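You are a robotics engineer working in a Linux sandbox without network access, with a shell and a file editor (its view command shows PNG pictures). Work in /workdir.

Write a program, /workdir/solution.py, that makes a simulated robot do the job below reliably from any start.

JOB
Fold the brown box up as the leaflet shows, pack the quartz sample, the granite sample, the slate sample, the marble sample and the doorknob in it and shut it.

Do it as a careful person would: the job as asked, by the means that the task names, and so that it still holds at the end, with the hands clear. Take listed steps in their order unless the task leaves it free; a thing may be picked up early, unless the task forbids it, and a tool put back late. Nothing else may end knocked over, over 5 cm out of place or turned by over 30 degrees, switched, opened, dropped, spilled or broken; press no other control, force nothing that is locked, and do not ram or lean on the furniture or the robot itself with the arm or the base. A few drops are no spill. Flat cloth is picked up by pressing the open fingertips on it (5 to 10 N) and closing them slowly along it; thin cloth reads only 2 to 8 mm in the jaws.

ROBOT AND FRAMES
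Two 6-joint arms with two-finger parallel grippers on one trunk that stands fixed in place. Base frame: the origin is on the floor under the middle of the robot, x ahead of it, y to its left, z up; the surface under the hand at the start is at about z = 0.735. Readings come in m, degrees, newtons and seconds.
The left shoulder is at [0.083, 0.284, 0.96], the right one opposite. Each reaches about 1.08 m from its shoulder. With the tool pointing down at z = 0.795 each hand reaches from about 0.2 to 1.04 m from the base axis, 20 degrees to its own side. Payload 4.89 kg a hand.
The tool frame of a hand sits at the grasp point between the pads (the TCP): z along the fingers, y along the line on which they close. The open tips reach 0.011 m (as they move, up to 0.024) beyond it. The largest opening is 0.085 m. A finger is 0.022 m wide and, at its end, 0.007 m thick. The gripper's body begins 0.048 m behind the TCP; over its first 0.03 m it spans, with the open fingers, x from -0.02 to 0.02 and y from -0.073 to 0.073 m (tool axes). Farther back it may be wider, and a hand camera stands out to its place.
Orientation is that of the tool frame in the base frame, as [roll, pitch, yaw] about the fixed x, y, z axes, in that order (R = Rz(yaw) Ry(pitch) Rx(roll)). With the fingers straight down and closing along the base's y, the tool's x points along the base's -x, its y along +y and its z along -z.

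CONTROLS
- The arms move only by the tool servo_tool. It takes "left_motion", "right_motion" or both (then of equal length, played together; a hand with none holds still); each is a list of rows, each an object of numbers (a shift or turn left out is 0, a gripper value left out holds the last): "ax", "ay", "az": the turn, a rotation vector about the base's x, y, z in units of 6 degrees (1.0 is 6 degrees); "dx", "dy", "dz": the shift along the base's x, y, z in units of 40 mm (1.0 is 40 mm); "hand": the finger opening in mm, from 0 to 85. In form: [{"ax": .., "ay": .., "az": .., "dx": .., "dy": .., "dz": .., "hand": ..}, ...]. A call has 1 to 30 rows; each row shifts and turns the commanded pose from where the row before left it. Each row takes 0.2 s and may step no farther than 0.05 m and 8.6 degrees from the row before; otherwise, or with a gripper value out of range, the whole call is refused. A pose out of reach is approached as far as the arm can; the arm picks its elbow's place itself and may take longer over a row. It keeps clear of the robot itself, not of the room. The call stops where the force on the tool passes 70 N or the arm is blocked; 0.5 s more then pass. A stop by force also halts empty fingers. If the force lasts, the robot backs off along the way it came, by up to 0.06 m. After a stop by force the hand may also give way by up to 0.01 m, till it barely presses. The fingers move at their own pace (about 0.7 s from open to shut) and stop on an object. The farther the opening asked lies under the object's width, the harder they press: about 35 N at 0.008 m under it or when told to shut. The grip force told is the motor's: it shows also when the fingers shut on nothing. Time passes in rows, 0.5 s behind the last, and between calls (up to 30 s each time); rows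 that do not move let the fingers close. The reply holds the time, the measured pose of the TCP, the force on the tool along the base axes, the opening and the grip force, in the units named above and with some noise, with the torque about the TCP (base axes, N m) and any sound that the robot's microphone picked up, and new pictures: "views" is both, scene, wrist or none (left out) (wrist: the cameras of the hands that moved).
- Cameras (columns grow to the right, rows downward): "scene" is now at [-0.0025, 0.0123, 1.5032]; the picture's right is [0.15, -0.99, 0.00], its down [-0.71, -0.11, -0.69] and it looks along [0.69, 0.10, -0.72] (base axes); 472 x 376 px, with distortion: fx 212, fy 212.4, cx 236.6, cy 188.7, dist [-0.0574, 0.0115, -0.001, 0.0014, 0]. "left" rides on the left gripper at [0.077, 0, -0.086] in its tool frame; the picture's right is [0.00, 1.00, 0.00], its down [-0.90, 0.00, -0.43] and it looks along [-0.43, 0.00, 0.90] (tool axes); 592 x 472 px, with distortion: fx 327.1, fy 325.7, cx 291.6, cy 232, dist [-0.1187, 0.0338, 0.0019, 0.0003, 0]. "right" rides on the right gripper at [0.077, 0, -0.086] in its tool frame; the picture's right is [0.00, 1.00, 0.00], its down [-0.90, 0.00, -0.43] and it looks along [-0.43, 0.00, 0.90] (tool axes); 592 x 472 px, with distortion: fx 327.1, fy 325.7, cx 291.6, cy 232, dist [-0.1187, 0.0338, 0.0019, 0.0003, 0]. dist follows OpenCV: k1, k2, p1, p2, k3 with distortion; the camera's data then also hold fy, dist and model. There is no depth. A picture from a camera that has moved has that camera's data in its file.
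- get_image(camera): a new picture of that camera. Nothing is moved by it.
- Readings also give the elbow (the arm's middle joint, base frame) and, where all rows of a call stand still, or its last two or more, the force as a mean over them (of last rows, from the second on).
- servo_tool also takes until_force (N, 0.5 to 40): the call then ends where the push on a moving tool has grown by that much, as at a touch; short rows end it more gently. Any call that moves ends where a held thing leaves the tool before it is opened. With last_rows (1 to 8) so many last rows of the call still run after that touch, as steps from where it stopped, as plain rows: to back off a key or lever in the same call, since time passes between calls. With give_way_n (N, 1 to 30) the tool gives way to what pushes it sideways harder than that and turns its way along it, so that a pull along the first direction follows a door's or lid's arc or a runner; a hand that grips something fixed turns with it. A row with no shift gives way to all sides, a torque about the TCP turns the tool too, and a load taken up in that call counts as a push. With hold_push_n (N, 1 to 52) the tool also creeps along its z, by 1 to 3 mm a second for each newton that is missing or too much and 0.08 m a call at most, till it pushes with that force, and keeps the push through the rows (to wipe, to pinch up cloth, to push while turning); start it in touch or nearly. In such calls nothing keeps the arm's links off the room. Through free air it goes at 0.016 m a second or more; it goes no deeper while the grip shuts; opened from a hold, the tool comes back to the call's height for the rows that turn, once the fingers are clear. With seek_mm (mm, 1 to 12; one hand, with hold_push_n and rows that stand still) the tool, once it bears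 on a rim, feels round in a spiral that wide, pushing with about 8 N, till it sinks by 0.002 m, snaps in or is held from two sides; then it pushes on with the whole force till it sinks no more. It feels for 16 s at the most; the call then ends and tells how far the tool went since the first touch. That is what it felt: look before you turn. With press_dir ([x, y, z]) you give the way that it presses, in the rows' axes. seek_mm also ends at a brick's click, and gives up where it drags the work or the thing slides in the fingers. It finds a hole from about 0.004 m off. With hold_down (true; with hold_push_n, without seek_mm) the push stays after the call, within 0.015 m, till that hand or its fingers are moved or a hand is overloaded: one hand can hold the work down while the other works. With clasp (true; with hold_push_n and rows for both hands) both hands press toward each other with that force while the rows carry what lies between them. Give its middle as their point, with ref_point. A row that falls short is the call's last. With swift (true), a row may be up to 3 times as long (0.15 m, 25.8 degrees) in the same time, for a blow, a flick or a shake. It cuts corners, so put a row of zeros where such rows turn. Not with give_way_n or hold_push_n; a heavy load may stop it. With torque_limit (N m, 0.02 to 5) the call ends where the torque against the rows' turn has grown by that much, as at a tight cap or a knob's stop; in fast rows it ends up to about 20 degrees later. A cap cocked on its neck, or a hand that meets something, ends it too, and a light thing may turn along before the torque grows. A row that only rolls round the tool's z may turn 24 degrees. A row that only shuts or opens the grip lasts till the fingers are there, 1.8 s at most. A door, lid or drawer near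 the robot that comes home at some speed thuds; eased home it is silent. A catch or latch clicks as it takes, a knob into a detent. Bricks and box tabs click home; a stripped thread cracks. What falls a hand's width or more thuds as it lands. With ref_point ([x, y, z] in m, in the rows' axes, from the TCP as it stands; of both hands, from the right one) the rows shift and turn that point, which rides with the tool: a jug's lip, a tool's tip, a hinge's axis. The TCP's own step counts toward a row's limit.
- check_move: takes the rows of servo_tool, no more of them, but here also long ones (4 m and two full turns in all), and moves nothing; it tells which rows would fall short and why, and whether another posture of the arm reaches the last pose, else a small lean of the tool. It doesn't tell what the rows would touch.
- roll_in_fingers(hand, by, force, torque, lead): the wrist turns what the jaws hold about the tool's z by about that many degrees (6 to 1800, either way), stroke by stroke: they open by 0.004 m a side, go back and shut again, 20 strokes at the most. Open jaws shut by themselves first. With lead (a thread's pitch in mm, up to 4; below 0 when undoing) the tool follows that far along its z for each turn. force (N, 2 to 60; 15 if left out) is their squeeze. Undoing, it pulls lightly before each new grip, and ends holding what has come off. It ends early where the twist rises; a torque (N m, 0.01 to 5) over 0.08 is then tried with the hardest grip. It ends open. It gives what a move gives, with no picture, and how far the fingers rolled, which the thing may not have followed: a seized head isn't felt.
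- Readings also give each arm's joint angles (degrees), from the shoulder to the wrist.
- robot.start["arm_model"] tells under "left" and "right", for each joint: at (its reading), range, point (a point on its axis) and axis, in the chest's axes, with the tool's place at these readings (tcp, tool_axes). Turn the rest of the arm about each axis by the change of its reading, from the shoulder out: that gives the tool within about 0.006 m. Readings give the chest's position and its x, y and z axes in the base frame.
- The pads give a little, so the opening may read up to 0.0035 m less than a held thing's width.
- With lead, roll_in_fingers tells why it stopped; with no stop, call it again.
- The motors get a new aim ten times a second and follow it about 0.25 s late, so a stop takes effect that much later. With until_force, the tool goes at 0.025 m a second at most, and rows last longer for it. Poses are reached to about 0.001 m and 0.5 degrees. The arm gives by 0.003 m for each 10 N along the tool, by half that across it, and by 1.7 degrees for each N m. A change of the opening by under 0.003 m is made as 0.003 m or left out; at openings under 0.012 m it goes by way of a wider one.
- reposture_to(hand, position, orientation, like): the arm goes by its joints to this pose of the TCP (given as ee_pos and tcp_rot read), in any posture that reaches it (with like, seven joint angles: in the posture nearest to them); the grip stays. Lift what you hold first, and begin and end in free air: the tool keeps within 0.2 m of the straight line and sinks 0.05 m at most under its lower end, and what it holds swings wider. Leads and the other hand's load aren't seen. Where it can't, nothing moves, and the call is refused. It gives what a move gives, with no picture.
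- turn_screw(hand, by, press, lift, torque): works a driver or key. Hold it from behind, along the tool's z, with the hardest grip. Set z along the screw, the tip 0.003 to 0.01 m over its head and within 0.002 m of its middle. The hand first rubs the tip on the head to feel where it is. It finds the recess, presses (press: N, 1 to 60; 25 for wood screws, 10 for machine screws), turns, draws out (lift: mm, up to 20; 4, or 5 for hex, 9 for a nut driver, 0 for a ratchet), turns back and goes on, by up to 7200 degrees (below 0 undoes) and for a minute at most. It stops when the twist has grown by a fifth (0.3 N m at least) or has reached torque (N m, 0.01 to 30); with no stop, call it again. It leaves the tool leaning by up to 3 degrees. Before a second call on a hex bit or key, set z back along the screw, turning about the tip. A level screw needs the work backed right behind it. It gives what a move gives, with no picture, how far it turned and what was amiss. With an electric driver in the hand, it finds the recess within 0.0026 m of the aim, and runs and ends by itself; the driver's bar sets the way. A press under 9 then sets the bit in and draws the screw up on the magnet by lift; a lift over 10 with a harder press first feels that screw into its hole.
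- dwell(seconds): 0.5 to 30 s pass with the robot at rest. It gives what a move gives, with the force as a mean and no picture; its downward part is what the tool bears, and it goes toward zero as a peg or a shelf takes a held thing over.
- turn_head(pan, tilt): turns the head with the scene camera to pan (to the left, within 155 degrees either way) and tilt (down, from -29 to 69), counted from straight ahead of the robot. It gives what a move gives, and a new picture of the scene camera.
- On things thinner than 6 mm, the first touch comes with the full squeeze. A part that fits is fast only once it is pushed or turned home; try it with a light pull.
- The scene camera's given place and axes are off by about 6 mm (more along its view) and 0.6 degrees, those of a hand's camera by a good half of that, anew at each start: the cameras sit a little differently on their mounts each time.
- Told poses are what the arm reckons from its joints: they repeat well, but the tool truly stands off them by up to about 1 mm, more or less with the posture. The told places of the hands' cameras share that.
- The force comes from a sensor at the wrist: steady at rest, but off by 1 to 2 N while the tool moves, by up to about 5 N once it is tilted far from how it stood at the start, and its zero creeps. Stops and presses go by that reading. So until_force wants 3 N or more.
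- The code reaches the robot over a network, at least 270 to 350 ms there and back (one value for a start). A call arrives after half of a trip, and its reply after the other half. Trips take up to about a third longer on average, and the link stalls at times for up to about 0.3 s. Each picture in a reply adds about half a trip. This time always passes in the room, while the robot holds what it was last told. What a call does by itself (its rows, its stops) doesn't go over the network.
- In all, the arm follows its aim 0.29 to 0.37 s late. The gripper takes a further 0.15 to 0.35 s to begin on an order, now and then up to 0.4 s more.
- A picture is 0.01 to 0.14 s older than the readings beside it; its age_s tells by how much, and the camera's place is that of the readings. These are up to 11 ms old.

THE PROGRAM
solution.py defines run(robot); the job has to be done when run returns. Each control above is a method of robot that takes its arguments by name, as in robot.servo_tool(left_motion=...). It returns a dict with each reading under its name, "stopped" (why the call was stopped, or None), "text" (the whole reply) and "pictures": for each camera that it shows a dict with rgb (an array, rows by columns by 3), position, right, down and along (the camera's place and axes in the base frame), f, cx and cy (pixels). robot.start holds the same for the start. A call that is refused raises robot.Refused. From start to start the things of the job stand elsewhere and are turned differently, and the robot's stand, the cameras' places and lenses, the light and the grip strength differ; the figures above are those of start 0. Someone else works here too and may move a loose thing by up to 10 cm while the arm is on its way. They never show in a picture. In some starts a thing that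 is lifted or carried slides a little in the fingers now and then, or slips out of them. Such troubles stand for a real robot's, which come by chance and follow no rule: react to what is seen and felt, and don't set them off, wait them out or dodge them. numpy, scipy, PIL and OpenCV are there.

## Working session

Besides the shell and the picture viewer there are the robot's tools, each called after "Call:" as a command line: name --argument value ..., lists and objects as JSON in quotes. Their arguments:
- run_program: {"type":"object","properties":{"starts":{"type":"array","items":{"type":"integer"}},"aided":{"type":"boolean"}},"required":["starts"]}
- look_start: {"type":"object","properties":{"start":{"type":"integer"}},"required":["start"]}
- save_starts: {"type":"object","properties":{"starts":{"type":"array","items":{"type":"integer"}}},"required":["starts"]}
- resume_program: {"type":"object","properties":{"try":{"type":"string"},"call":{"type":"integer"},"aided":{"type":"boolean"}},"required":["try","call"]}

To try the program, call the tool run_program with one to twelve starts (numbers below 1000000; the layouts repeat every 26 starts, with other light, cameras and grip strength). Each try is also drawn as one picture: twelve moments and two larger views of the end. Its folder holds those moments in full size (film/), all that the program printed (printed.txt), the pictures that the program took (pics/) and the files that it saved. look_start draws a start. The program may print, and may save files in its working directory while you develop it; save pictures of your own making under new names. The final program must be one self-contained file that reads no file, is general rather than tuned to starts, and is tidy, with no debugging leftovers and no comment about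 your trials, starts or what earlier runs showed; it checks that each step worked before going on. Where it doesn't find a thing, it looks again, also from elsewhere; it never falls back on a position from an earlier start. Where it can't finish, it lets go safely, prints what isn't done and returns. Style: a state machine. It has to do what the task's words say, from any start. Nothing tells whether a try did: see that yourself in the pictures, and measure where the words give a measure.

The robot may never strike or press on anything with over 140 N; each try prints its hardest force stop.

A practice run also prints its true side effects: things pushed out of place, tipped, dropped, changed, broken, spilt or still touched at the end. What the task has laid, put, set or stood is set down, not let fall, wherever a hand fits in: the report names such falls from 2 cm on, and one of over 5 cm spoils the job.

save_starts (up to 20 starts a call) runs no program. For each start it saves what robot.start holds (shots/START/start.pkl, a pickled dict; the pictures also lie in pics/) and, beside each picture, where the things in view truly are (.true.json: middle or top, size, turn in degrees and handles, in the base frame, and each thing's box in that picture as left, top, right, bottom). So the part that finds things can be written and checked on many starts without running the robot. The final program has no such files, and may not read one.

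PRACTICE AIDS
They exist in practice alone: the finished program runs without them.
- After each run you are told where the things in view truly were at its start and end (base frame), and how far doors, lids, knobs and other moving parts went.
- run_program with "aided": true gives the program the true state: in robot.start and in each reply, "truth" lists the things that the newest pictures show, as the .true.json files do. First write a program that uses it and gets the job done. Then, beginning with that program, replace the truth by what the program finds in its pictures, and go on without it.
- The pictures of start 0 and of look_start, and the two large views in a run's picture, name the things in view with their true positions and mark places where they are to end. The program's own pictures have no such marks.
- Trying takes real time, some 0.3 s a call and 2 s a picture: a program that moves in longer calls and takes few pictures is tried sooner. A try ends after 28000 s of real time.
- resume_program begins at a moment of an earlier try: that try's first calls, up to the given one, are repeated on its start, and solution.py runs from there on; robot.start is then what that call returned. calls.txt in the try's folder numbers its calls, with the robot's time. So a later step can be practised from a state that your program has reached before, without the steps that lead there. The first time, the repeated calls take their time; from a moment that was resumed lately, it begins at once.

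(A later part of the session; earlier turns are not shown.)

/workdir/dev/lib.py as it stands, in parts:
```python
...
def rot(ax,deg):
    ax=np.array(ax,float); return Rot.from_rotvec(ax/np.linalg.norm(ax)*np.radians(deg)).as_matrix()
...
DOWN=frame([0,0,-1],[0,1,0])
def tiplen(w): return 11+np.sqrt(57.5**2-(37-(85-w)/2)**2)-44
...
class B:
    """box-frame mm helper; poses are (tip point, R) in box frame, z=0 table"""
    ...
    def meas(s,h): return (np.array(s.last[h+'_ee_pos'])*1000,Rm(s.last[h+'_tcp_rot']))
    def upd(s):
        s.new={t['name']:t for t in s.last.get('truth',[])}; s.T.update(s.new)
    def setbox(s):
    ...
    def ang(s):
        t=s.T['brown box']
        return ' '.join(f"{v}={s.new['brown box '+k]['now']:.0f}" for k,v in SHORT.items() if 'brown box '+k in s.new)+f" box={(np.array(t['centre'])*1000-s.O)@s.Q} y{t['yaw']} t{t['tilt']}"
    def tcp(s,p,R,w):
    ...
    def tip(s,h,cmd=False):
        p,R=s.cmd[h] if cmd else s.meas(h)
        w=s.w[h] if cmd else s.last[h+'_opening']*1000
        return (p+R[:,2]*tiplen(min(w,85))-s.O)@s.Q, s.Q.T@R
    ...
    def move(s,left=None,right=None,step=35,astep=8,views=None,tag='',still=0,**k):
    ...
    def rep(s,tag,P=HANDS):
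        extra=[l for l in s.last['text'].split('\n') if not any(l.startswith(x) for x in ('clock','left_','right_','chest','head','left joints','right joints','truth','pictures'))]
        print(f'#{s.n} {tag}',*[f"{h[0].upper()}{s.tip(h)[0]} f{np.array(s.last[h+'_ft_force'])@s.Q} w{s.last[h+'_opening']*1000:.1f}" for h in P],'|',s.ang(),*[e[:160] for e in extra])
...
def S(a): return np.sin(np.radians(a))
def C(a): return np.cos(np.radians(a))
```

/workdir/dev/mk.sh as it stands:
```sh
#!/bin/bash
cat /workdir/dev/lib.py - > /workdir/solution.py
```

View /workdir/runs/005_start0/film.png

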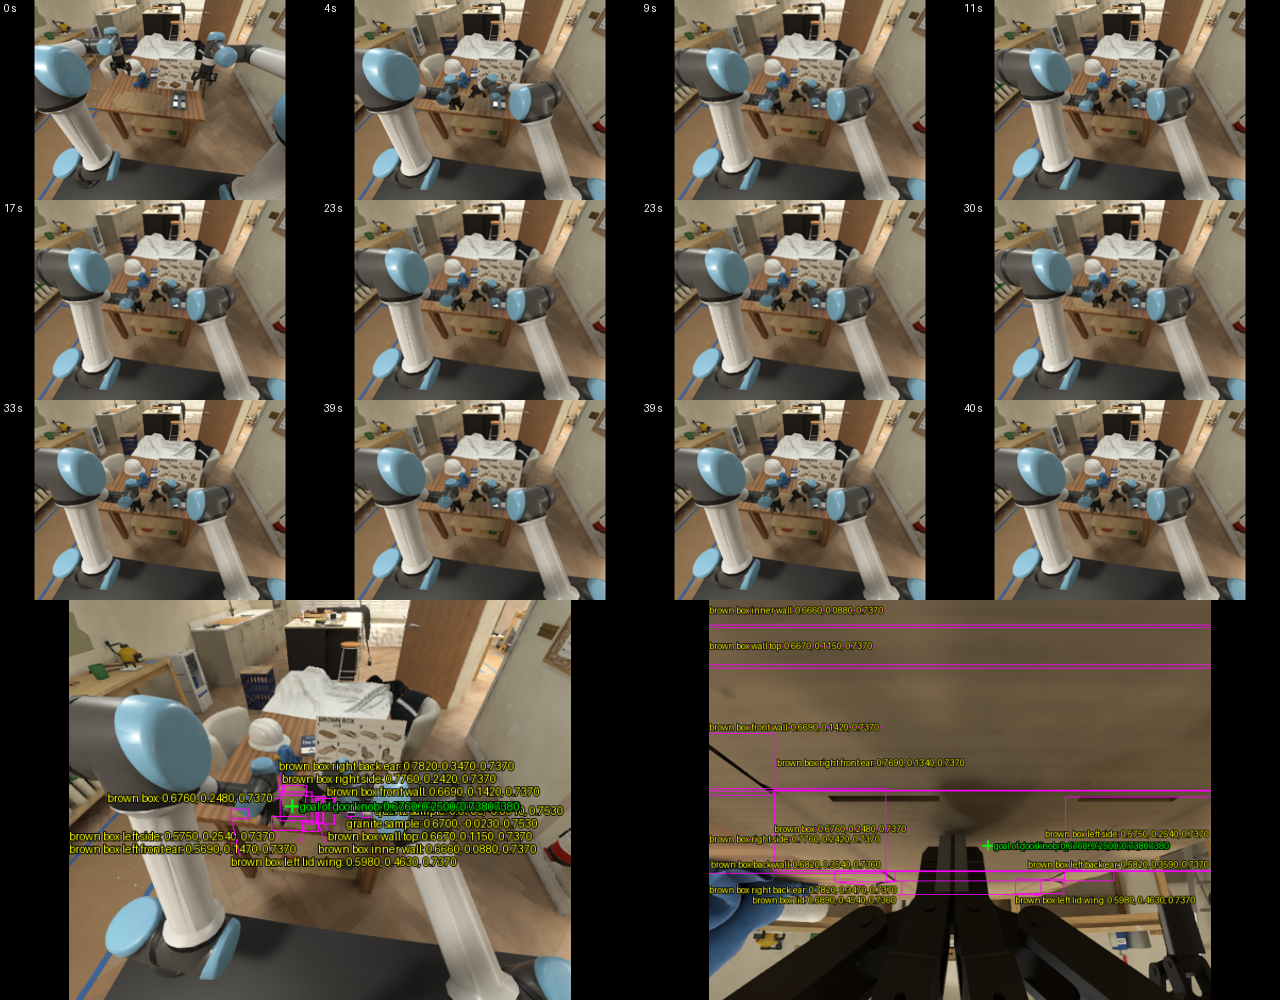

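```bash
cd /workdir; cat >> dev/lib.py <<'E'
def press(b,h,n=20,rows=6):
    b.last=b.r.servo_tool(**{h+'_motion':[dict(dx=0.)]*rows},hold_push_n=n,hold_down=True,press_dir=[0,0,-1]); b.n+=1
    b.cmd[h]=b.meas(h); b.upd(); b.rep('press',[h])
E
dev/mk.sh <<'E'
def run(robot):
    t0=time.time()
    b=B(robot)
    Rr=rot(X,35)@DOWN
    Rl=DOWN
    b.move(right=[([20,-30,60],Rr,0)],left=[([-140,0,60],Rl,40)])
    b.move(right=[([20,-30,12],Rr,0)],left=[([-139,0,4],Rl,40)])
    press(b,'right',25)
    b.move(left=[([-139,0,0.3],Rl,40)],step=2)
    b.move(left=[([-130,0,0.3],Rl,40)],step=1,until_force=3,tag='touch',still=2)
    p=b.tip('left')[0]
    L=-p[0]-11-76.5
    print(L,time.time()-t0)
    for a in [0,3,10,20,30,45,60,75,90]:
        u=-76.5-(L-0.8)*C(a)-1.5*S(a)-11; z=0.3+48*S(a)-min(20,max(0,a-20)*0.4)
        b.move(left=[([u,0,z],Rl,40)],step=3,still=2,tag=str(a))
    b.move(left=[([-140,0,30],Rl,40)],step=10)
    b.last=robot.dwell(seconds=5); b.upd(); b.rep('dwell',[])
    print(time.time()-t0)
E
```

```text
(no output)
```

Call:
run_program --starts '[0]' --aided true

```text
start 0: the program ran to its end; ended at 37 s after 16 calls; force stops 0; side effects: sample box is still touched; picture: runs/006_start0/film.png
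truly, at the start (base frame, m): brown box middle [0.674, 0.248, 0.736], turned -3.0 degrees; quartz sample middle [0.67, -0.091, 0.753], turned -90.0 degrees; brown box inside top [0.674, 0.25, 0.738], turned -3.0 degrees; granite sample middle [0.67, -0.023, 0.753], turned -90.0 degrees; slate sample middle [0.756, -0.091, 0.753], turned -90.0 degrees; marble sample middle [0.756, -0.023, 0.753], turned -90.0 degrees; doorknob middle [0.832, -0.057, 0.754], turned -90.0 degrees; brown box back wall middle [0.68, 0.354, 0.736], turned to -0.0 degrees (shut 90.0, open 0.0); brown box left back ear middle [0.58, 0.359, 0.736], turned to 0.0 degrees (shut 90.0, open 0.0); brown box lid middle [0.687, 0.454, 0.736], turned to 0.0 degrees (shut 90.0, open 0.0); brown box left lid wing middle [0.596, 0.463, 0.736], turned to 0.0 degrees (shut 90.0, open 0.0); brown box right back ear middle [0.781, 0.347, 0.736], turned to 0.0 degrees (shut 90.0, open 0.0); brown box right lid wing middle [0.777, 0.452, 0.736], turned to 0.0 degrees (shut 90.0, open 0.0); brown box left side middle [0.574, 0.254, 0.736], turned to -0.0 degrees (shut 90.0, open 0.0); brown box lid flap middle [0.692, 0.55, 0.736], turned to 0.0 degrees (shut 90.0, open 0.0); blue swatch board middle [0.75, -0.057, 0.739], turned -90.0 degrees
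truly, at the end (base frame, m): brown box middle [0.675, 0.249, 0.736], turned -4.0 degrees; quartz sample middle [0.67, -0.091, 0.753], turned -90.0 degrees; brown box inside top [0.675, 0.251, 0.738], turned -4.0 degrees; granite sample middle [0.67, -0.023, 0.753], turned -90.0 degrees; slate sample middle [0.756, -0.091, 0.753], turned -90.0 degrees; marble sample middle [0.756, -0.023, 0.753], turned -90.0 degrees; doorknob middle [0.832, -0.057, 0.754], turned -90.0 degrees; brown box left side middle [0.575, 0.255, 0.737], turned to 0.8 degrees (shut 90.0, open 0.0); brown box front wall middle [0.669, 0.143, 0.737], turned to 0.0 degrees (shut 90.0, open 0.0); brown box wall top middle [0.667, 0.116, 0.737], turned to -0.0 degrees (shut 90.0, open 0.0); brown box right side middle [0.776, 0.243, 0.737], turned to 0.0 degrees (shut 90.0, open 0.0); brown box right front ear middle [0.769, 0.135, 0.737], turned to 0.0 degrees (shut 90.0, open 0.0); brown box inner wall middle [0.665, 0.089, 0.737], turned to -0.0 degrees (shut 90.0, open 0.0); brown box left back ear middle [0.581, 0.36, 0.737], turned to 0.0 degrees (shut 90.0, open 0.0); brown box left front ear middle [0.568, 0.148, 0.737], turned to 0.0 degrees (shut 90.0, open 0.0); brown box back wall middle [0.682, 0.354, 0.736], turned to 0.0 degrees (shut 90.0, open 0.0)
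truly, parts that move: brown box back wall turns from 90 (shut) to 0 (open) degrees: -0 at the start, -0 to -0 on the way, 0 at the end; brown box left back ear turns from 90 (shut) to 0 (open) degrees: 0 at the start, 0 to 0 on the way, 0 at the end; brown box lid turns from 90 (shut) to 0 (open) degrees: 0 at the start, 0 to 0 on the way, 0 at the end; brown box left lid wing turns from 90 (shut) to 0 (open) degrees: 0 at the start, 0 to 0 on the way, 0 at the end; brown box right back ear turns from 90 (shut) to 0 (open) degrees: 0 at the start, 0 to 0 on the way, 0 at the end; brown box right lid wing turns from 90 (shut) to 0 (open) degrees: 0 at the start, 0 to 0 on the way, 0 at the end; brown box left side turns from 90 (shut) to 0 (open) degrees: -0 at the start, -0 to 2.5 on the way, 0.8 at the end; brown box lid flap turns from 90 (shut) to 0 (open) degrees: 0 at the start, 0 to 0 on the way, 0 at the end
box [674. 248. 735.] -3.4
#1  L[-139.6    0.3   59.5] f[-0.6  0.3  0.2] w39.5 R[ 19.9 -29.1  60.2] f[1.1 0.2 0.4] w0.0 | Ls=-0 Rs=-0 Lfe=-0 Rfe=-0 F=-0 T=-0 I=0 Lbe=0 B=-0 box=[0. 0. 1.] y-3.0 t0
#2  L[-138.7    0.3    3.8] f[-0.3 -0.4  0.4] w39.5 R[ 20.3 -29.2  12.3] f[0.5 0.4 0.8] w0.0 | Ls=-0 Rs=-0 Lfe=-0 Rfe=-0 F=-0 T=-0 I=0 Lbe=0 B=-0 box=[0. 0. 1.] y-3.0 t0
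#3 press R[ 20.3 -29.1   4.1] f[-5.7 -4.7 25.2] w0.0 | Ls=0 Rs=0 Lfe=0 Rfe=0 F=0 T=-0 I=-0 Lbe=0 B=0 box=[-0.1  1.   1. ] y-3.0 t0
#4  L[-138.7    0.3    0.5] f[-0.1 -0.7  0.5] w39.5 | Ls=0 Rs=0 Lfe=0 Rfe=0 F=0 T=-0 I=-0 Lbe=0 B=0 box=[-0.1  1.   1. ] y-3.0 t0
#5 touch L[-135.    -0.5    1.1] f[ 0.1 -0.5  0. ] w39.5 | Ls=0 Rs=0 Lfe=0 Rfe=0 F=0 T=-0 I=-0 Lbe=0 B=0 box=[0.9 1.1 1. ] y-3.0 t0 stopped in row 7 (left hand): the force on the tool changed by as much as was asked; the commanded pose now lies on the row's line, as far along as the tool got
47.527868325765695 17.603477239608765
#6 0 L[-134.8    0.4   -0.2] f[-2.  -0.4  1.1] w39.5 | Ls=-0 Rs=0 Lfe=0 Rfe=0 F=0 T=-0 I=-0 Lbe=0 B=0 box=[0.9 1.1 1. ] y-3.0 t0
#7 3 L[-134.9    0.3    1.9] f[-2.9 -0.1 -1.3] w39.5 | Ls=2 Rs=0 Lfe=0 Rfe=0 F=0 T=-0 I=-0 Lbe=0 B=0 box=[0.9 1.1 1. ] y-4.0 t0
#8 10 L[-134.2    0.3    7.8] f[-0.1 -0.8 -0.5] w39.5 | Ls=1 Rs=0 Lfe=0 Rfe=0 F=0 T=-0 I=-0 Lbe=0 B=0 box=[0.9 1.1 1. ] y-4.0 t0
#9 20 L[-132.2    0.7   15.8] f[ 0.  -0.6 -0.2] w39.5 | Ls=1 Rs=0 Lfe=0 Rfe=0 F=0 T=-0 I=-0 Lbe=0 B=0 box=[0.9 1.1 1. ] y-4.0 t0
#10 30 L[-129.2    0.2   19.2] f[-0.2 -0.1  0.4] w39.5 | Ls=1 Rs=0 Lfe=0 Rfe=0 F=0 T=-0 I=-0 Lbe=0 B=0 box=[0.9 1.1 1. ] y-4.0 t0
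#11 45 L[-122.3    0.3   23.5] f[-0.6 -0.2  0. ] w39.5 | Ls=1 Rs=0 Lfe=0 Rfe=0 F=0 T=-0 I=-0 Lbe=0 B=0 box=[0.9 1.1 1. ] y-4.0 t0
#12 60 L[-112.1    1.2   24.9] f[-0.5 -0.5 -0.2] w39.5 | Ls=1 Rs=0 Lfe=0 Rfe=0 F=0 T=-0 I=-0 Lbe=0 B=0 box=[0.9 1.1 1. ] y-4.0 t0
#13 75 L[-101.     1.    25.5] f[-0.2 -0.1 -0.2] w39.5 | Ls=1 Rs=0 Lfe=0 Rfe=0 F=0 T=-0 I=-0 Lbe=0 B=0 box=[0.9 1.1 1. ] y-4.0 t0
#14 90 L[-89.2   0.5  27.3] f[-0.3 -0.1  0.2] w39.5 | Ls=1 Rs=0 Lfe=0 Rfe=0 F=0 T=-0 I=-0 Lbe=0 B=0 box=[0.9 1.1 1. ] y-4.0 t0
#15  L[-139.9    0.5   29. ] f[0.6 0.2 0.1] w39.5 | Ls=1 Rs=0 Lfe=0 Rfe=0 F=0 T=-0 I=-0 Lbe=0 B=0 box=[0.9 1.1 1. ] y-4.0 t0
#15 dwell | Ls=1 Rs=0 Lfe=0 Rfe=0 F=0 T=-0 I=-0 Lbe=0 B=0 box=[0.9 1.1 1. ] y-4.0 t0
64.0878324508667
```

```bash
cd /workdir; dev/mk.sh <<'E'
def run(robot):
    t0=time.time()
    b=B(robot)
    Rr=rot(X,35)@rot(Z,90)@DOWN
    Rr=rot(X,35)@DOWN
    Rl=DOWN
    b.move(right=[([40,-10,60],Rr,0)],left=[([-140,0,60],Rl,40)])
    b.move(right=[([40,-10,10],Rr,0)],left=[([-138,0,0.3],Rl,40)])
    press(b,'right',30)
    pd=[float(x) for x in b.Q@X]
    b.move(left=[([-138,0,0.3],Rl,40)],still=4,hold_push_n=8,press_dir=pd,tag='push')
    p=b.tip('left')[0]
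    for z in (4,9,16):
        p=b.tip('left')[0]
        b.move(left=[([p[0],0,z],Rl,40)],step=1.5,hold_push_n=8,press_dir=pd,tag='lift')
    def at(a):
        if a<=90: return [-76.5-48*C(a)-1.5*S(a)-11,0,min(48*S(a)-5,25)]
        return [-76.5-30*C(a)-1.5*S(a)-11,0,1.5+30*S(a)]
    for a in [30,45,60,90,110,130]:
        b.move(left=[(at(a),Rl,40)],step=4,still=3,tag=str(a))
        if a>=60:
            b.move(left=[([-140,0,20],Rl,40)],step=10,tag='off')
            b.move(left=[(at(60),Rl,40)],step=10,tag='on')
    b.move(left=[([-140,0,20],Rl,40)],step=10,tag='off')
    for i in range(2):
        b.last=robot.dwell(seconds=5); b.upd(); b.rep('dwell',[])
    print(time.time()-t0)
E
python3 - <<'E'
import re
s=open('/workdir/dev/lib.py').read()
s=s.replace("""if 'brown box '+k in s.new)+f" box""","""if 'brown box '+k in s.new and abs(s.new['brown box '+k]['now'])>0.7)+f" box""").replace("e[:160]","e[:70]")
open('/workdir/dev/lib.py','w').write(s)
t=open('/workdir/solution.py').read()
open('/workdir/solution.py','w').write(s+t[t.index('def run('):])
E
```

```text
(no output)
```

Call:
run_program --starts '[0]' --aided true

```text
start 0: the program ran to its end; ended at 62 s after 24 calls; force stops 0; side effects: sample box is still touched; picture: runs/007_start0/film.png
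truly, at the start (base frame, m): brown box middle [0.674, 0.248, 0.736], turned -3.0 degrees; quartz sample middle [0.67, -0.091, 0.753], turned -90.0 degrees; brown box inside top [0.674, 0.25, 0.738], turned -3.0 degrees; granite sample middle [0.67, -0.023, 0.753], turned -90.0 degrees; slate sample middle [0.756, -0.091, 0.753], turned -90.0 degrees; marble sample middle [0.756, -0.023, 0.753], turned -90.0 degrees; doorknob middle [0.832, -0.057, 0.754], turned -90.0 degrees; brown box back wall middle [0.68, 0.354, 0.736], turned to -0.0 degrees (shut 90.0, open 0.0); brown box left back ear middle [0.58, 0.359, 0.736], turned to 0.0 degrees (shut 90.0, open 0.0); brown box lid middle [0.687, 0.454, 0.736], turned to 0.0 degrees (shut 90.0, open 0.0); brown box left lid wing middle [0.596, 0.463, 0.736], turned to 0.0 degrees (shut 90.0, open 0.0); brown box right back ear middle [0.781, 0.347, 0.736], turned to 0.0 degrees (shut 90.0, open 0.0); brown box right lid wing middle [0.777, 0.452, 0.736], turned to 0.0 degrees (shut 90.0, open 0.0); brown box left side middle [0.574, 0.254, 0.736], turned to -0.0 degrees (shut 90.0, open 0.0); brown box lid flap middle [0.692, 0.55, 0.736], turned to 0.0 degrees (shut 90.0, open 0.0); blue swatch board middle [0.75, -0.057, 0.739], turned -90.0 degrees
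truly, at the end (base frame, m): brown box middle [0.677, 0.249, 0.736], turned -4.0 degrees; quartz sample middle [0.67, -0.091, 0.753], turned -90.0 degrees; brown box inside top [0.677, 0.251, 0.738], turned -4.0 degrees; granite sample middle [0.67, -0.023, 0.753], turned -90.0 degrees; slate sample middle [0.756, -0.091, 0.753], turned -90.0 degrees; marble sample middle [0.756, -0.023, 0.753], turned -90.0 degrees; doorknob middle [0.832, -0.057, 0.754], turned -90.0 degrees; brown box left side middle [0.576, 0.255, 0.736], turned to 0.0 degrees (shut 90.0, open 0.0); brown box right side middle [0.777, 0.243, 0.737], turned to 0.0 degrees (shut 90.0, open 0.0); brown box front wall middle [0.67, 0.143, 0.737], turned to 0.0 degrees (shut 90.0, open 0.0); brown box right front ear middle [0.77, 0.136, 0.737], turned to 0.0 degrees (shut 90.0, open 0.0); brown box wall top middle [0.668, 0.116, 0.737], turned to -0.0 degrees (shut 90.0, open 0.0); brown box left back ear middle [0.583, 0.36, 0.737], turned to 0.0 degrees (shut 90.0, open 0.0); brown box left front ear middle [0.57, 0.148, 0.737], turned to 0.0 degrees (shut 90.0, open 0.0); brown box back wall middle [0.683, 0.355, 0.736], turned to 0.0 degrees (shut 90.0, open 0.0); brown box inner wall middle [0.667, 0.089, 0.737], turned to -0.0 degrees (shut 90.0, open 0.0)
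truly, parts that move: brown box back wall turns from 90 (shut) to 0 (open) degrees: -0 at the start, -0 to -0 on the way, 0 at the end; brown box left back ear turns from 90 (shut) to 0 (open) degrees: 0 at the start, 0 to 0 on the way, 0 at the end; brown box lid turns from 90 (shut) to 0 (open) degrees: 0 at the start, 0 to 0 on the way, 0 at the end; brown box left lid wing turns from 90 (shut) to 0 (open) degrees: 0 at the start, 0 to 0 on the way, 0 at the end; brown box right back ear turns from 90 (shut) to 0 (open) degrees: 0 at the start, 0 to 0 on the way, 0 at the end; brown box right lid wing turns from 90 (shut) to 0 (open) degrees: 0 at the start, 0 to 0 on the way, 0 at the end; brown box left side turns from 90 (shut) to 0 (open) degrees: -0 at the start, -0 to 8.3 on the way, 0 at the end; brown box lid flap turns from 90 (shut) to 0 (open) degrees: 0 at the start, 0 to 0 on the way, 0 at the end
box [674. 248. 735.] -3.4
#1  L[-140.5   -0.    60. ] f[-0.1 -0.   0.3] w39.5 R[ 39.2 -10.4  60.3] f[ 0.1 -0.4  1. ] w0.0 |  box=[0. 0. 1.] y-3.0 t0
#2  L[-138.6    0.1   -0.2] f[ 0.2 -0.6  0.4] w39.5 R[ 39.9 -10.6  10. ] f[1.4 0.2 0.4] w0.0 |  box=[0. 0. 1.] y-3.0 t0
#3 press R[ 40.  -10.3   4.1] f[-6.6 -4.8 30. ] w0.0 |  box=[-0.1  1.   1. ] y-3.0 t0
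#4 push L[-134.    -0.2    0.7] f[-7.  -1.   3.4] w39.5 |  box=[1.9 1.1 1. ] y-3.0 t0
#5 lift L[-133.5   -0.1    3.2] f[-6.6 -0.9 -0.5] w39.5 | Ls=3 box=[1.9 1.1 1. ] y-4.0 t0
#6 lift L[-132.8   -0.     8. ] f[-4.6 -1.2 -1.9] w39.5 | Ls=8 box=[1.9 1.1 1. ] y-4.0 t0
#7 lift L[-124.9    0.2   17.3] f[ 0.7 -0.2 -0.4] w39.5 |  box=[1.9 1.1 1. ] y-4.0 t0
#8 30 L[-129.9    0.3   19.2] f[ 0.1 -0.5 -0.1] w39.5 |  box=[1.9 1.1 1. ] y-4.0 t0
#9 45 L[-122.6    0.3   24.7] f[-0.1 -0.5 -0.3] w39.5 |  box=[1.9 1.1 1. ] y-4.0 t0
#10 60 L[-113.    -0.3   25.1] f[-0.2 -0.8 -0.4] w39.5 |  box=[1.9 1.1 1. ] y-4.0 t0
#11 off L[-139.9   -0.3   19.2] f[ 0.5 -0.2  0.7] w39.5 |  box=[1.9 1.1 1. ] y-4.0 t0
#12 on L[-112.9    0.2   24.3] f[-0.3 -0.4 -0.1] w39.5 |  box=[1.9 1.1 1. ] y-4.0 t0
#13 90 L[-88.3   0.8  24.2] f[-0.2 -0.1  0. ] w39.5 |  box=[1.9 1.1 1. ] y-4.0 t0
#14 off L[-139.2    0.4   19.8] f[ 0.2  0.  -0.1] w39.5 |  box=[1.9 1.1 1. ] y-4.0 t0
#15 on L[-112.7    0.2   24.7] f[-0.5 -0.5  0.4] w39.5 |  box=[1.9 1.1 1. ] y-4.0 t0
#16 110 L[-78.4   0.9  29.1] f[-0.1 -0.3  0.4] w39.5 |  box=[1.9 1.1 1. ] y-4.0 t0
#17 off L[-139.1    0.6   19.7] f[-0.1 -0.2  0.2] w39.5 |  box=[1.9 1.1 1. ] y-4.0 t0
#18 on L[-111.9    0.8   24.6] f[ 0.  -0.2 -0.3] w39.5 |  box=[1.9 1.1 1. ] y-4.0 t0
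#19 130 L[-68.5   1.2  24.1] f[-0.7 -0.7  0.2] w39.5 |  box=[1.9 1.1 1. ] y-4.0 t0
#20 off L[-139.4    1.1   19.8] f[ 0.5 -0.6  0.3] w39.5 |  box=[2.9 1.2 1. ] y-4.0 t0
#21 on L[-112.1    1.    25. ] f[ 0.1  0.  -0.1] w39.5 |  box=[2.9 1.2 1. ] y-4.0 t0
#22 off L[-138.7    0.7   19.7] f[ 0.  -0.1  0. ] w39.5 |  box=[2.9 1.2 1. ] y-4.0 t0
#22 dwell |  box=[2.9 1.2 1. ] y-4.0 t0
#22 dwell |  box=[2.9 1.2 1. ] y-4.0 t0
109.08004856109619
```

```bash
cd /workdir; dev/mk.sh <<'E'
def run(robot):
    t0=time.time()
    b=B(robot)
    Rr=rot(X,35)@DOWN
    Rl=DOWN
    b.move(left=[([0,60,60],Rl,85),([0,60,5],Rl,85)],right=[([40,-160,100],Rr,0)]*2)
    b.move(left=[([0,60,5],Rl,85)],still=2,hold_push_n=10)
    p=b.tip('left')[0]
    b.move(left=[([-30,60,p[2]],Rl,85)],step=6,hold_push_n=10,tag='drag')
    b.move(left=[([-30,60,40],Rl,85),([-180,0,40],Rl,40)],tag='up')
    b.setbox()
    b.move(right=[([40,-10,40],Rr,0),([40,-10,10],Rr,0)],left=[([-142,0,40],Rl,40),([-142,0,-12],Rl,40)])
    press(b,'right',20)
    b.move(left=[([-130,0,-12],Rl,40)],step=1,until_force=3,tag='touch')
    def at(a):
        if a<=90: return [-76.5-48*C(a)-1.5*S(a)-11,0,min(48*S(a)-12,25)]
        return [-76.5-30*C(a)-1.5*S(a)-11,0,1.5+30*S(a)]
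    def arc(a0,a1): return [(at(a),Rl,40) for a in np.linspace(a0,a1,int((a1-a0)/10)+2)]
    for a in [10,20,45,90,110,130]:
        b.move(left=arc(0,a),step=10,still=3,tag=str(a))
        b.move(left=[([-142,0,at(a)[2]],Rl,40),([-142,0,-12],Rl,40)],step=20,tag='off')
    for i in range(2):
        b.last=robot.dwell(seconds=5); b.upd(); b.rep('dwell',[])
    print(time.time()-t0)
E
```

```text
(no output)
```

Call:
run_program --starts '[0]' --aided true

```text
start 0: the program ran to its end; ended at 61 s after 21 calls; force stops 0; side effects: sample box is still touched; picture: runs/008_start0/film.png
truly, at the start (base frame, m): brown box middle [0.674, 0.248, 0.736], turned -3.0 degrees; quartz sample middle [0.67, -0.091, 0.753], turned -90.0 degrees; brown box inside top [0.674, 0.25, 0.738], turned -3.0 degrees; granite sample middle [0.67, -0.023, 0.753], turned -90.0 degrees; slate sample middle [0.756, -0.091, 0.753], turned -90.0 degrees; marble sample middle [0.756, -0.023, 0.753], turned -90.0 degrees; doorknob middle [0.832, -0.057, 0.754], turned -90.0 degrees; brown box back wall middle [0.68, 0.354, 0.736], turned to -0.0 degrees (shut 90.0, open 0.0); brown box left back ear middle [0.58, 0.359, 0.736], turned to 0.0 degrees (shut 90.0, open 0.0); brown box lid middle [0.687, 0.454, 0.736], turned to 0.0 degrees (shut 90.0, open 0.0); brown box left lid wing middle [0.596, 0.463, 0.736], turned to 0.0 degrees (shut 90.0, open 0.0); brown box right back ear middle [0.781, 0.347, 0.736], turned to 0.0 degrees (shut 90.0, open 0.0); brown box right lid wing middle [0.777, 0.452, 0.736], turned to 0.0 degrees (shut 90.0, open 0.0); brown box left side middle [0.574, 0.254, 0.736], turned to -0.0 degrees (shut 90.0, open 0.0); brown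 box lid flap middle [0.692, 0.55, 0.736], turned to 0.0 degrees (shut 90.0, open 0.0); blue swatch board middle [0.75, -0.057, 0.739], turned -90.0 degrees
truly, at the end (base frame, m): brown box middle [0.655, 0.251, 0.736], turned -4.0 degrees; quartz sample middle [0.67, -0.091, 0.753], turned -90.0 degrees; brown box inside top [0.655, 0.253, 0.738], turned -4.0 degrees; granite sample middle [0.67, -0.023, 0.753], turned -90.0 degrees; slate sample middle [0.756, -0.091, 0.753], turned -90.0 degrees; marble sample middle [0.756, -0.023, 0.753], turned -90.0 degrees; doorknob middle [0.832, -0.057, 0.754], turned -90.0 degrees; brown box left side middle [0.555, 0.258, 0.74], turned to 7.5 degrees (shut 90.0, open 0.0); brown box right side middle [0.755, 0.244, 0.737], turned to 0.1 degrees (shut 90.0, open 0.0); brown box front wall middle [0.648, 0.146, 0.737], turned to 0.0 degrees (shut 90.0, open 0.0); brown box right front ear middle [0.748, 0.137, 0.737], turned to 0.0 degrees (shut 90.0, open 0.0); brown box left back ear middle [0.562, 0.363, 0.74], turned to 0.0 degrees (shut 90.0, open 0.0); brown box left front ear middle [0.547, 0.151, 0.74], turned to -0.0 degrees (shut 90.0, open 0.0); brown box wall top middle [0.646, 0.118, 0.737], turned to -0.0 degrees (shut 90.0, open 0.0); brown box back wall middle [0.662, 0.357, 0.736], turned to 0.0 degrees (shut 90.0, open 0.0); brown box inner wall middle [0.644, 0.091, 0.737], turned to 0.0 degrees (shut 90.0, open 0.0)
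truly, parts that move: brown box back wall turns from 90 (shut) to 0 (open) degrees: -0 at the start, -0 to -0 on the way, 0 at the end; brown box left back ear turns from 90 (shut) to 0 (open) degrees: 0 at the start, 0 to 0 on the way, 0 at the end; brown box lid turns from 90 (shut) to 0 (open) degrees: 0 at the start, 0 to 0 on the way, 0 at the end; brown box left lid wing turns from 90 (shut) to 0 (open) degrees: 0 at the start, 0 to 0 on the way, 0 at the end; brown box right back ear turns from 90 (shut) to 0 (open) degrees: 0 at the start, 0 to 0 on the way, 0 at the end; brown box right lid wing turns from 90 (shut) to 0 (open) degrees: 0 at the start, 0 to 0 on the way, 0 at the end; brown box left side turns from 90 (shut) to 0 (open) degrees: -0 at the start, -0 to 25.9 on the way, 7.5 at the end; brown box lid flap turns from 90 (shut) to 0 (open) degrees: 0 at the start, 0 to 0 on the way, 0 at the end
box [674. 248. 735.] -3.4
#1  L[-0.8 59.6  5.2] f[ 0.1 -0.1  0.1] w85.1 R[  40.1 -159.5   99.8] f[ 1.1 -0.6  0.6] w0.0 |  box=[0. 0. 1.] y-3.0 t0
#2  L[-0.8 59.9  2.2] f[-4.2 -0.3 13.6] w85.7 |  box=[0. 0. 1.] y-3.0 t0
#3 drag L[-26.6  60.2   1.9] f[ 4.2 -0.3  9.2] w86.0 |  box=[-24.1   0.6   1. ] y-4.0 t0
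#4 up L[-184.    -0.4   35.4] f[ 0.5 -0.6  0.2] w39.5 |  box=[-24.1   1.6   2. ] y-4.0 t0
box [650. 251. 735.] -3.9
#5  L[-145.5   -0.   -16.5] f[-0.5 -0.3  0.4] w39.5 R[39.7 -9.3 10. ] f[ 0.2 -0.9  0.8] w0.0 |  box=[0. 0. 2.] y-4.0 t0
#6 press R[39.9 -9.5  4.1] f[-3.2 -3.4 20.3] w0.0 |  box=[0. 0. 1.] y-4.0 t0
#7 touch L[-136.2   -0.6  -15.8] f[-0.3 -0.3  0.2] w39.5 |  box=[0. 0. 1.] y-4.0 t0 stopped in row 13 (left hand): the force on the tool changed by as muc
#8 10 L[-135.6    0.1   -4.4] f[-2.7 -0.2 -0.4] w39.5 | Ls=4 box=[0. 0. 1.] y-4.0 t0
#9 off L[-141.8    0.5  -12.3] f[-0.5  0.3  0.6] w39.5 | Ls=1 box=[0. 0. 1.] y-4.0 t0
#10 20 L[-134.3    0.5    3. ] f[-3.6 -0.3 -2.3] w39.5 | Ls=11 box=[0. 0. 1.] y-4.0 t0
#11 off L[-142.1    0.2  -12.2] f[ 0.  -0.3  0.6] w39.5 |  box=[1.  0.1 1. ] y-4.0 t0
#12 45 L[-125.7   -0.1   20.8] f[-9.5  1.1 -0.9] w39.5 | Ls=26 box=[5.  0.3 1. ] y-4.0 t0
#13 off L[-141.8    0.4  -12.6] f[ 0.1 -0.2 -0.4] w39.5 | Ls=8 box=[5.  0.3 1. ] y-4.0 t0
#14 90 L[-88.5  -0.   24.9] f[-0.2 -0.   0. ] w39.5 | Ls=8 box=[5.  0.3 1. ] y-4.0 t0
#15 off L[-141.1   -0.3  -12.5] f[ 0.3 -1.   0.4] w39.5 | Ls=8 box=[5.  0.3 1. ] y-4.0 t0
#16 110 L[-78.2   0.1  29.2] f[-0.1 -0.6  0.6] w39.5 | Ls=8 box=[5.  0.3 1. ] y-4.0 t0
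#17 off L[-141.1   -0.1  -12. ] f[ 0.1 -0.2  0.1] w39.5 | Ls=8 box=[5.  0.3 1. ] y-4.0 t0
#18 130 L[-68.8   0.7  23.9] f[ 0.  -0.1  1. ] w39.5 | Ls=8 box=[5.  0.3 1. ] y-4.0 t0
#19 off L[-140.9    0.4  -12.1] f[ 0.7 -0.5  0.4] w39.5 | Ls=8 box=[5.  0.3 1. ] y-4.0 t0
#19 dwell | Ls=8 box=[5.  0.3 1. ] y-4.0 t0
#19 dwell | Ls=8 box=[5.  0.3 1. ] y-4.0 t0
99.51528191566467
```

```bash
cd /workdir
dev/mk.sh <<'E'
def run(robot):
    b=B(robot)
    b.rep=lambda *a:None
    def probe(R,w,name):
        lo=min((R@np.array([sx*11,sy*(w/2+7),0]))[2] for sx in (-1,1) for sy in (-1,1))
        off=R[:,1]*np.sign(R[2,1])*w/2; off[2]=0
        b.move(left=[(off+[0,0,-lo+10],R,w)],still=1)
        c=b.cmd['left']; m0=b.meas('left')
        b.last=robot.servo_tool(left_motion=[dict(dx=0.)]*4,hold_push_n=5,press_dir=[0,0,-1])
        p,Rm_=b.meas('left'); f=b.last['left_ft_force']; tq=b.last['left_wrist_torque']
        print(name,'w',w,round(b.last['left_opening']*1000,1),'tcp z',round(p[2]-738,1),'model',round(-R[2,2]*tiplen(w)-lo,1),'tilt',round(np.degrees(np.arccos(-Rm_[2,2])),1),f,tq)
        b.cmd['left']=b.meas('left')
        b.move(left=[(off+[0,0,-lo+20],R,w)])
    for w in (0,30):
        for a in (0,10,20,30,45,55,62): probe(rot(X,-a)@DOWN,w,f'y{a}')
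    for a in (0,20,45): probe(rot(X,-a)@DOWN,85,f'y{a}')
    for a in (20,45,62): probe(rot(X,-a)@rot(Z,90)@DOWN,0,f'x{a}')
E
```

```text
(no output)
```

Call:
run_program --starts '[0]' --aided true

```text
start 0: the program ran to its end; ended at 103 s after 60 calls; force stops 0; side effects: none; picture: runs/009_start0/film.png
truly, at the start (base frame, m): brown box middle [0.674, 0.248, 0.736], turned -3.0 degrees; quartz sample middle [0.67, -0.091, 0.753], turned -90.0 degrees; brown box inside top [0.674, 0.25, 0.738], turned -3.0 degrees; granite sample middle [0.67, -0.023, 0.753], turned -90.0 degrees; slate sample middle [0.756, -0.091, 0.753], turned -90.0 degrees; marble sample middle [0.756, -0.023, 0.753], turned -90.0 degrees; doorknob middle [0.832, -0.057, 0.754], turned -90.0 degrees; brown box back wall middle [0.68, 0.354, 0.736], turned to -0.0 degrees (shut 90.0, open 0.0); brown box left back ear middle [0.58, 0.359, 0.736], turned to 0.0 degrees (shut 90.0, open 0.0); brown box lid middle [0.687, 0.454, 0.736], turned to 0.0 degrees (shut 90.0, open 0.0); brown box left lid wing middle [0.596, 0.463, 0.736], turned to 0.0 degrees (shut 90.0, open 0.0); brown box right back ear middle [0.781, 0.347, 0.736], turned to 0.0 degrees (shut 90.0, open 0.0); brown box right lid wing middle [0.777, 0.452, 0.736], turned to 0.0 degrees (shut 90.0, open 0.0); brown box left side middle [0.574, 0.254, 0.736], turned to -0.0 degrees (shut 90.0, open 0.0); brown box lid flap middle [0.692, 0.55, 0.736], turned to 0.0 degrees (shut 90.0, open 0.0); blue swatch board middle [0.75, -0.057, 0.739], turned -90.0 degrees
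truly, at the end (base frame, m): brown box middle [0.675, 0.259, 0.737], turned -3.0 degrees; quartz sample middle [0.67, -0.091, 0.753], turned -90.0 degrees; brown box inside top [0.675, 0.26, 0.738], turned -3.0 degrees; granite sample middle [0.67, -0.023, 0.753], turned -90.0 degrees; slate sample middle [0.756, -0.091, 0.753], turned -90.0 degrees; marble sample middle [0.756, -0.023, 0.753], turned -90.0 degrees; doorknob middle [0.832, -0.057, 0.754], turned -90.0 degrees; brown box back wall middle [0.682, 0.364, 0.737], turned to 0.0 degrees (shut 90.0, open 0.0); brown box left side middle [0.575, 0.265, 0.737], turned to 0.0 degrees (shut 90.0, open 0.0); brown box right side middle [0.776, 0.252, 0.737], turned to 0.0 degrees (shut 90.0, open 0.0); brown box front wall middle [0.669, 0.153, 0.737], turned to 0.0 degrees (shut 90.0, open 0.0); brown box left back ear middle [0.581, 0.37, 0.737], turned to 0.0 degrees (shut 90.0, open 0.0); brown box right back ear middle [0.782, 0.357, 0.737], turned to 0.0 degrees (shut 90.0, open 0.0); brown box wall top middle [0.667, 0.126, 0.737], turned to -0.0 degrees (shut 90.0, open 0.0); brown box left front ear middle [0.568, 0.157, 0.737], turned to 0.0 degrees (shut 90.0, open 0.0); brown box right front ear middle [0.769, 0.145, 0.737], turned to 0.0 degrees (shut 90.0, open 0.0)
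truly, parts that move: brown box back wall turns from 90 (shut) to 0 (open) degrees: -0 at the start, -0 to -0 on the way, 0 at the end; brown box left back ear turns from 90 (shut) to 0 (open) degrees: 0 at the start, 0 to 0 on the way, 0 at the end; brown box lid turns from 90 (shut) to 0 (open) degrees: 0 at the start, 0 to 0 on the way, 0 at the end; brown box left lid wing turns from 90 (shut) to 0 (open) degrees: 0 at the start, 0 to 0 on the way, 0 at the end; brown box right back ear turns from 90 (shut) to 0 (open) degrees: 0 at the start, 0 to 0 on the way, 0 at the end; brown box right lid wing turns from 90 (shut) to 0 (open) degrees: 0 at the start, 0 to 0 on the way, 0 at the end; brown box left side turns from 90 (shut) to 0 (open) degrees: -0 at the start, -0 to -0 on the way, 0 at the end; brown box lid flap turns from 90 (shut) to 0 (open) degrees: 0 at the start, 0 to 0 on the way, 0 at the end
box [674. 248. 735.] -3.4
y0 w 0 0.0 tcp z 23.7 model 24.2 tilt 0.2 [0.2, -0.1, 0.6] [0.03, 0.02, 0.02]
y10 w 0 0.0 tcp z 25.2 model 25.1 tilt 10.1 [0.4, -0.6, 0.2] [0.07, 0.08, 0.0]
y20 w 0 0.0 tcp z 26.1 model 25.2 tilt 20.0 [0.0, 0.0, 0.5] [0.01, 0.02, 0.01]
y30 w 0 0.0 tcp z 29.5 model 24.5 tilt 30.0 [0.2, -0.2, 1.7] [0.14, 0.05, -0.02]
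y45 w 0 0.0 tcp z 26.8 model 22.1 tilt 44.9 [0.3, 0.4, 1.1] [0.05, 0.07, -0.05]
y55 w 0 0.0 tcp z 24.2 model 19.6 tilt 55.1 [1.4, 0.8, 1.7] [0.11, 0.15, -0.19]
y62 w 0 0.0 tcp z 24.3 model 17.6 tilt 61.6 [0.8, 0.5, 5.2] [0.35, 0.11, -0.13]
y0 w 30 30.0 tcp z 23.4 model 23.7 tilt 0.4 [0.5, -0.7, 1.5] [0.1, 0.07, 0.03]
y10 w 30 30.0 tcp z 27.4 model 27.2 tilt 9.9 [0.1, -0.2, -0.2] [0.02, 0.03, 0.01]
y20 w 30 30.0 tcp z 29.9 model 29.8 tilt 20.0 [0.1, 0.4, 0.5] [-0.02, 0.03, 0.0]
y30 w 30 30.0 tcp z 34.8 model 31.5 tilt 29.9 [0.3, 0.3, 1.1] [0.04, 0.06, -0.03]
y45 w 30 30.0 tcp z 36.8 model 32.3 tilt 45.2 [0.7, -0.1, 1.5] [0.14, 0.09, -0.09]
y55 w 30 30.0 tcp z 36.5 model 31.6 tilt 54.7 [0.3, 0.6, 1.3] [0.07, 0.08, -0.07]
y62 w 30 30.0 tcp z 35.2 model 30.6 tilt 62.4 [1.5, 0.6, 1.6] [0.14, 0.15, -0.22]
y0 w 85 84.8 tcp z 13.5 model 11.0 tilt 0.2 [0.4, -0.2, 0.4] [0.02, 0.06, 0.02]
y20 w 85 84.8 tcp z 27.5 model 27.3 tilt 19.9 [0.5, 0.0, 0.6] [0.01, 0.09, -0.01]
y45 w 85 84.8 tcp z 47.6 model 42.8 tilt 45.0 [0.3, 0.8, 1.3] [0.04, 0.07, -0.06]
x20 w 0 0.0 tcp z 26.4 model 26.5 tilt 20.1 [-0.5, -0.1, 1.0] [0.06, -0.05, 0.03]
x45 w 0 0.0 tcp z 29.9 model 24.9 tilt 44.9 [0.3, -0.2, 0.8] [0.09, 0.08, -0.05]
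x62 w 0 0.0 tcp z 26.3 model 21.1 tilt 62.0 [1.1, 0.9, 1.7] [0.12, 0.12, -0.18]
```

```bash
cd /workdir; dev/mk.sh <<'E'
def run(robot):
    b=B(robot)
    b.rep=lambda *a:None
    def probe(R,w,name):
        lo=min((R@np.array([sx*11,sy*(w/2+7),0]))[2] for sx in (-1,1) for sy in (-1,1))
        off=R[:,1]*np.sign(R[2,1])*w/2; off[2]=0
        b.move(left=[(off+[0,0,-lo+7],R,w)])
        b.last=robot.servo_tool(left_motion=[dict(dx=0.)]*6,hold_push_n=10,press_dir=[0,0,-1],hold_down=True)
        p,Rm_=b.meas('left'); f=b.last['left_ft_force']; tq=b.last['left_wrist_torque']
        print(name,'w',w,round(b.last['left_opening']*1000,1),'tcp z',round(p[2]-738,1),'model',round(-R[2,2]*tiplen(w)-lo,1),'tilt',round(np.degrees(np.arccos(-Rm_[2,2])),1),f,tq)
        b.cmd['left']=b.meas('left')
        b.move(left=[(off+[0,0,-lo+14],R,w)])
        b.cmd['left']=b.meas('left')
    for a in (0,15,30,45,55): probe(rot(X,-a)@DOWN,0,f'y{a}')
    for a in (0,15,30,45,55): probe(rot(X,-a)@DOWN,30,f'y{a}')
    for a in (0,30): probe(rot(X,-a)@DOWN,85,f'y{a}')
    for a in (30,60): probe(rot(X,-a)@rot(Z,-90)@DOWN,0,f'x{a}')
E
```

```text
(no output)
```

Call:
run_program --starts '[0]'

```text
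start 0: the program crashed; ended at 0 s after 0 calls; force stops 0; side effects: none; picture: runs/010_start0/film.png
truly, at the start (base frame, m): brown box middle [0.674, 0.248, 0.736], turned -3.0 degrees; quartz sample middle [0.67, -0.091, 0.753], turned -90.0 degrees; brown box inside top [0.674, 0.25, 0.738], turned -3.0 degrees; granite sample middle [0.67, -0.023, 0.753], turned -90.0 degrees; slate sample middle [0.756, -0.091, 0.753], turned -90.0 degrees; marble sample middle [0.756, -0.023, 0.753], turned -90.0 degrees; doorknob middle [0.832, -0.057, 0.754], turned -90.0 degrees; brown box back wall middle [0.68, 0.354, 0.736], turned to -0.0 degrees (shut 90.0, open 0.0); brown box left back ear middle [0.58, 0.359, 0.736], turned to 0.0 degrees (shut 90.0, open 0.0); brown box lid middle [0.687, 0.454, 0.736], turned to 0.0 degrees (shut 90.0, open 0.0); brown box left lid wing middle [0.596, 0.463, 0.736], turned to 0.0 degrees (shut 90.0, open 0.0); brown box right back ear middle [0.781, 0.347, 0.736], turned to 0.0 degrees (shut 90.0, open 0.0); brown box right lid wing middle [0.777, 0.452, 0.736], turned to 0.0 degrees (shut 90.0, open 0.0); brown box left side middle [0.574, 0.254, 0.736], turned to -0.0 degrees (shut 90.0, open 0.0); brown box lid flap middle [0.692, 0.55, 0.736], turned to 0.0 degrees (shut 90.0, open 0.0); blue swatch board middle [0.75, -0.057, 0.739], turned -90.0 degrees
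truly, at the end (base frame, m): brown box middle [0.674, 0.248, 0.736], turned -3.0 degrees; quartz sample middle [0.67, -0.091, 0.753], turned -90.0 degrees; brown box inside top [0.674, 0.25, 0.738], turned -3.0 degrees; granite sample middle [0.67, -0.023, 0.753], turned -90.0 degrees; slate sample middle [0.756, -0.091, 0.753], turned -90.0 degrees; marble sample middle [0.756, -0.023, 0.753], turned -90.0 degrees; doorknob middle [0.832, -0.057, 0.754], turned -90.0 degrees; brown box back wall middle [0.68, 0.354, 0.736], turned to -0.0 degrees (shut 90.0, open 0.0); brown box left back ear middle [0.58, 0.359, 0.736], turned to 0.0 degrees (shut 90.0, open 0.0); brown box lid middle [0.687, 0.454, 0.736], turned to 0.0 degrees (shut 90.0, open 0.0); brown box left lid wing middle [0.596, 0.463, 0.736], turned to 0.0 degrees (shut 90.0, open 0.0); brown box right back ear middle [0.781, 0.347, 0.736], turned to 0.0 degrees (shut 90.0, open 0.0); brown box right lid wing middle [0.777, 0.452, 0.736], turned to 0.0 degrees (shut 90.0, open 0.0); brown box left side middle [0.574, 0.254, 0.736], turned to -0.0 degrees (shut 90.0, open 0.0); brown box lid flap middle [0.692, 0.55, 0.736], turned to 0.0 degrees (shut 90.0, open 0.0); blue swatch board middle [0.75, -0.057, 0.739], turned -90.0 degrees
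truly, parts that move: brown box back wall turns from 90 (shut) to 0 (open) degrees: -0 at the start, -0 to -0 on the way, -0 at the end; brown box left back ear turns from 90 (shut) to 0 (open) degrees: 0 at the start, 0 to 0 on the way, 0 at the end; brown box lid turns from 90 (shut) to 0 (open) degrees: 0 at the start, 0 to 0 on the way, 0 at the end; brown box left lid wing turns from 90 (shut) to 0 (open) degrees: 0 at the start, 0 to 0 on the way, 0 at the end; brown box right back ear turns from 90 (shut) to 0 (open) degrees: 0 at the start, 0 to 0 on the way, 0 at the end; brown box right lid wing turns from 90 (shut) to 0 (open) degrees: 0 at the start, 0 to 0 on the way, 0 at the end; brown box left side turns from 90 (shut) to 0 (open) degrees: -0 at the start, -0 to -0 on the way, -0 at the end; brown box lid flap turns from 90 (shut) to 0 (open) degrees: 0 at the start, 0 to 0 on the way, 0 at the end
Traceback (most recent call last):
  File "solution.py", line 94, in run
    b=B(robot)
  File "solution.py", line 22, in __init__
    s.T={}; s.upd(); s.setbox()
                     ~~~~~~~~^^
  File "solution.py", line 27, in setbox
    t=s.T['brown box']; c=np.array(t['centre'])*1000; ys=[]
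      ~~~^^^^^^^^^^^^^
KeyError: 'brown box'
```

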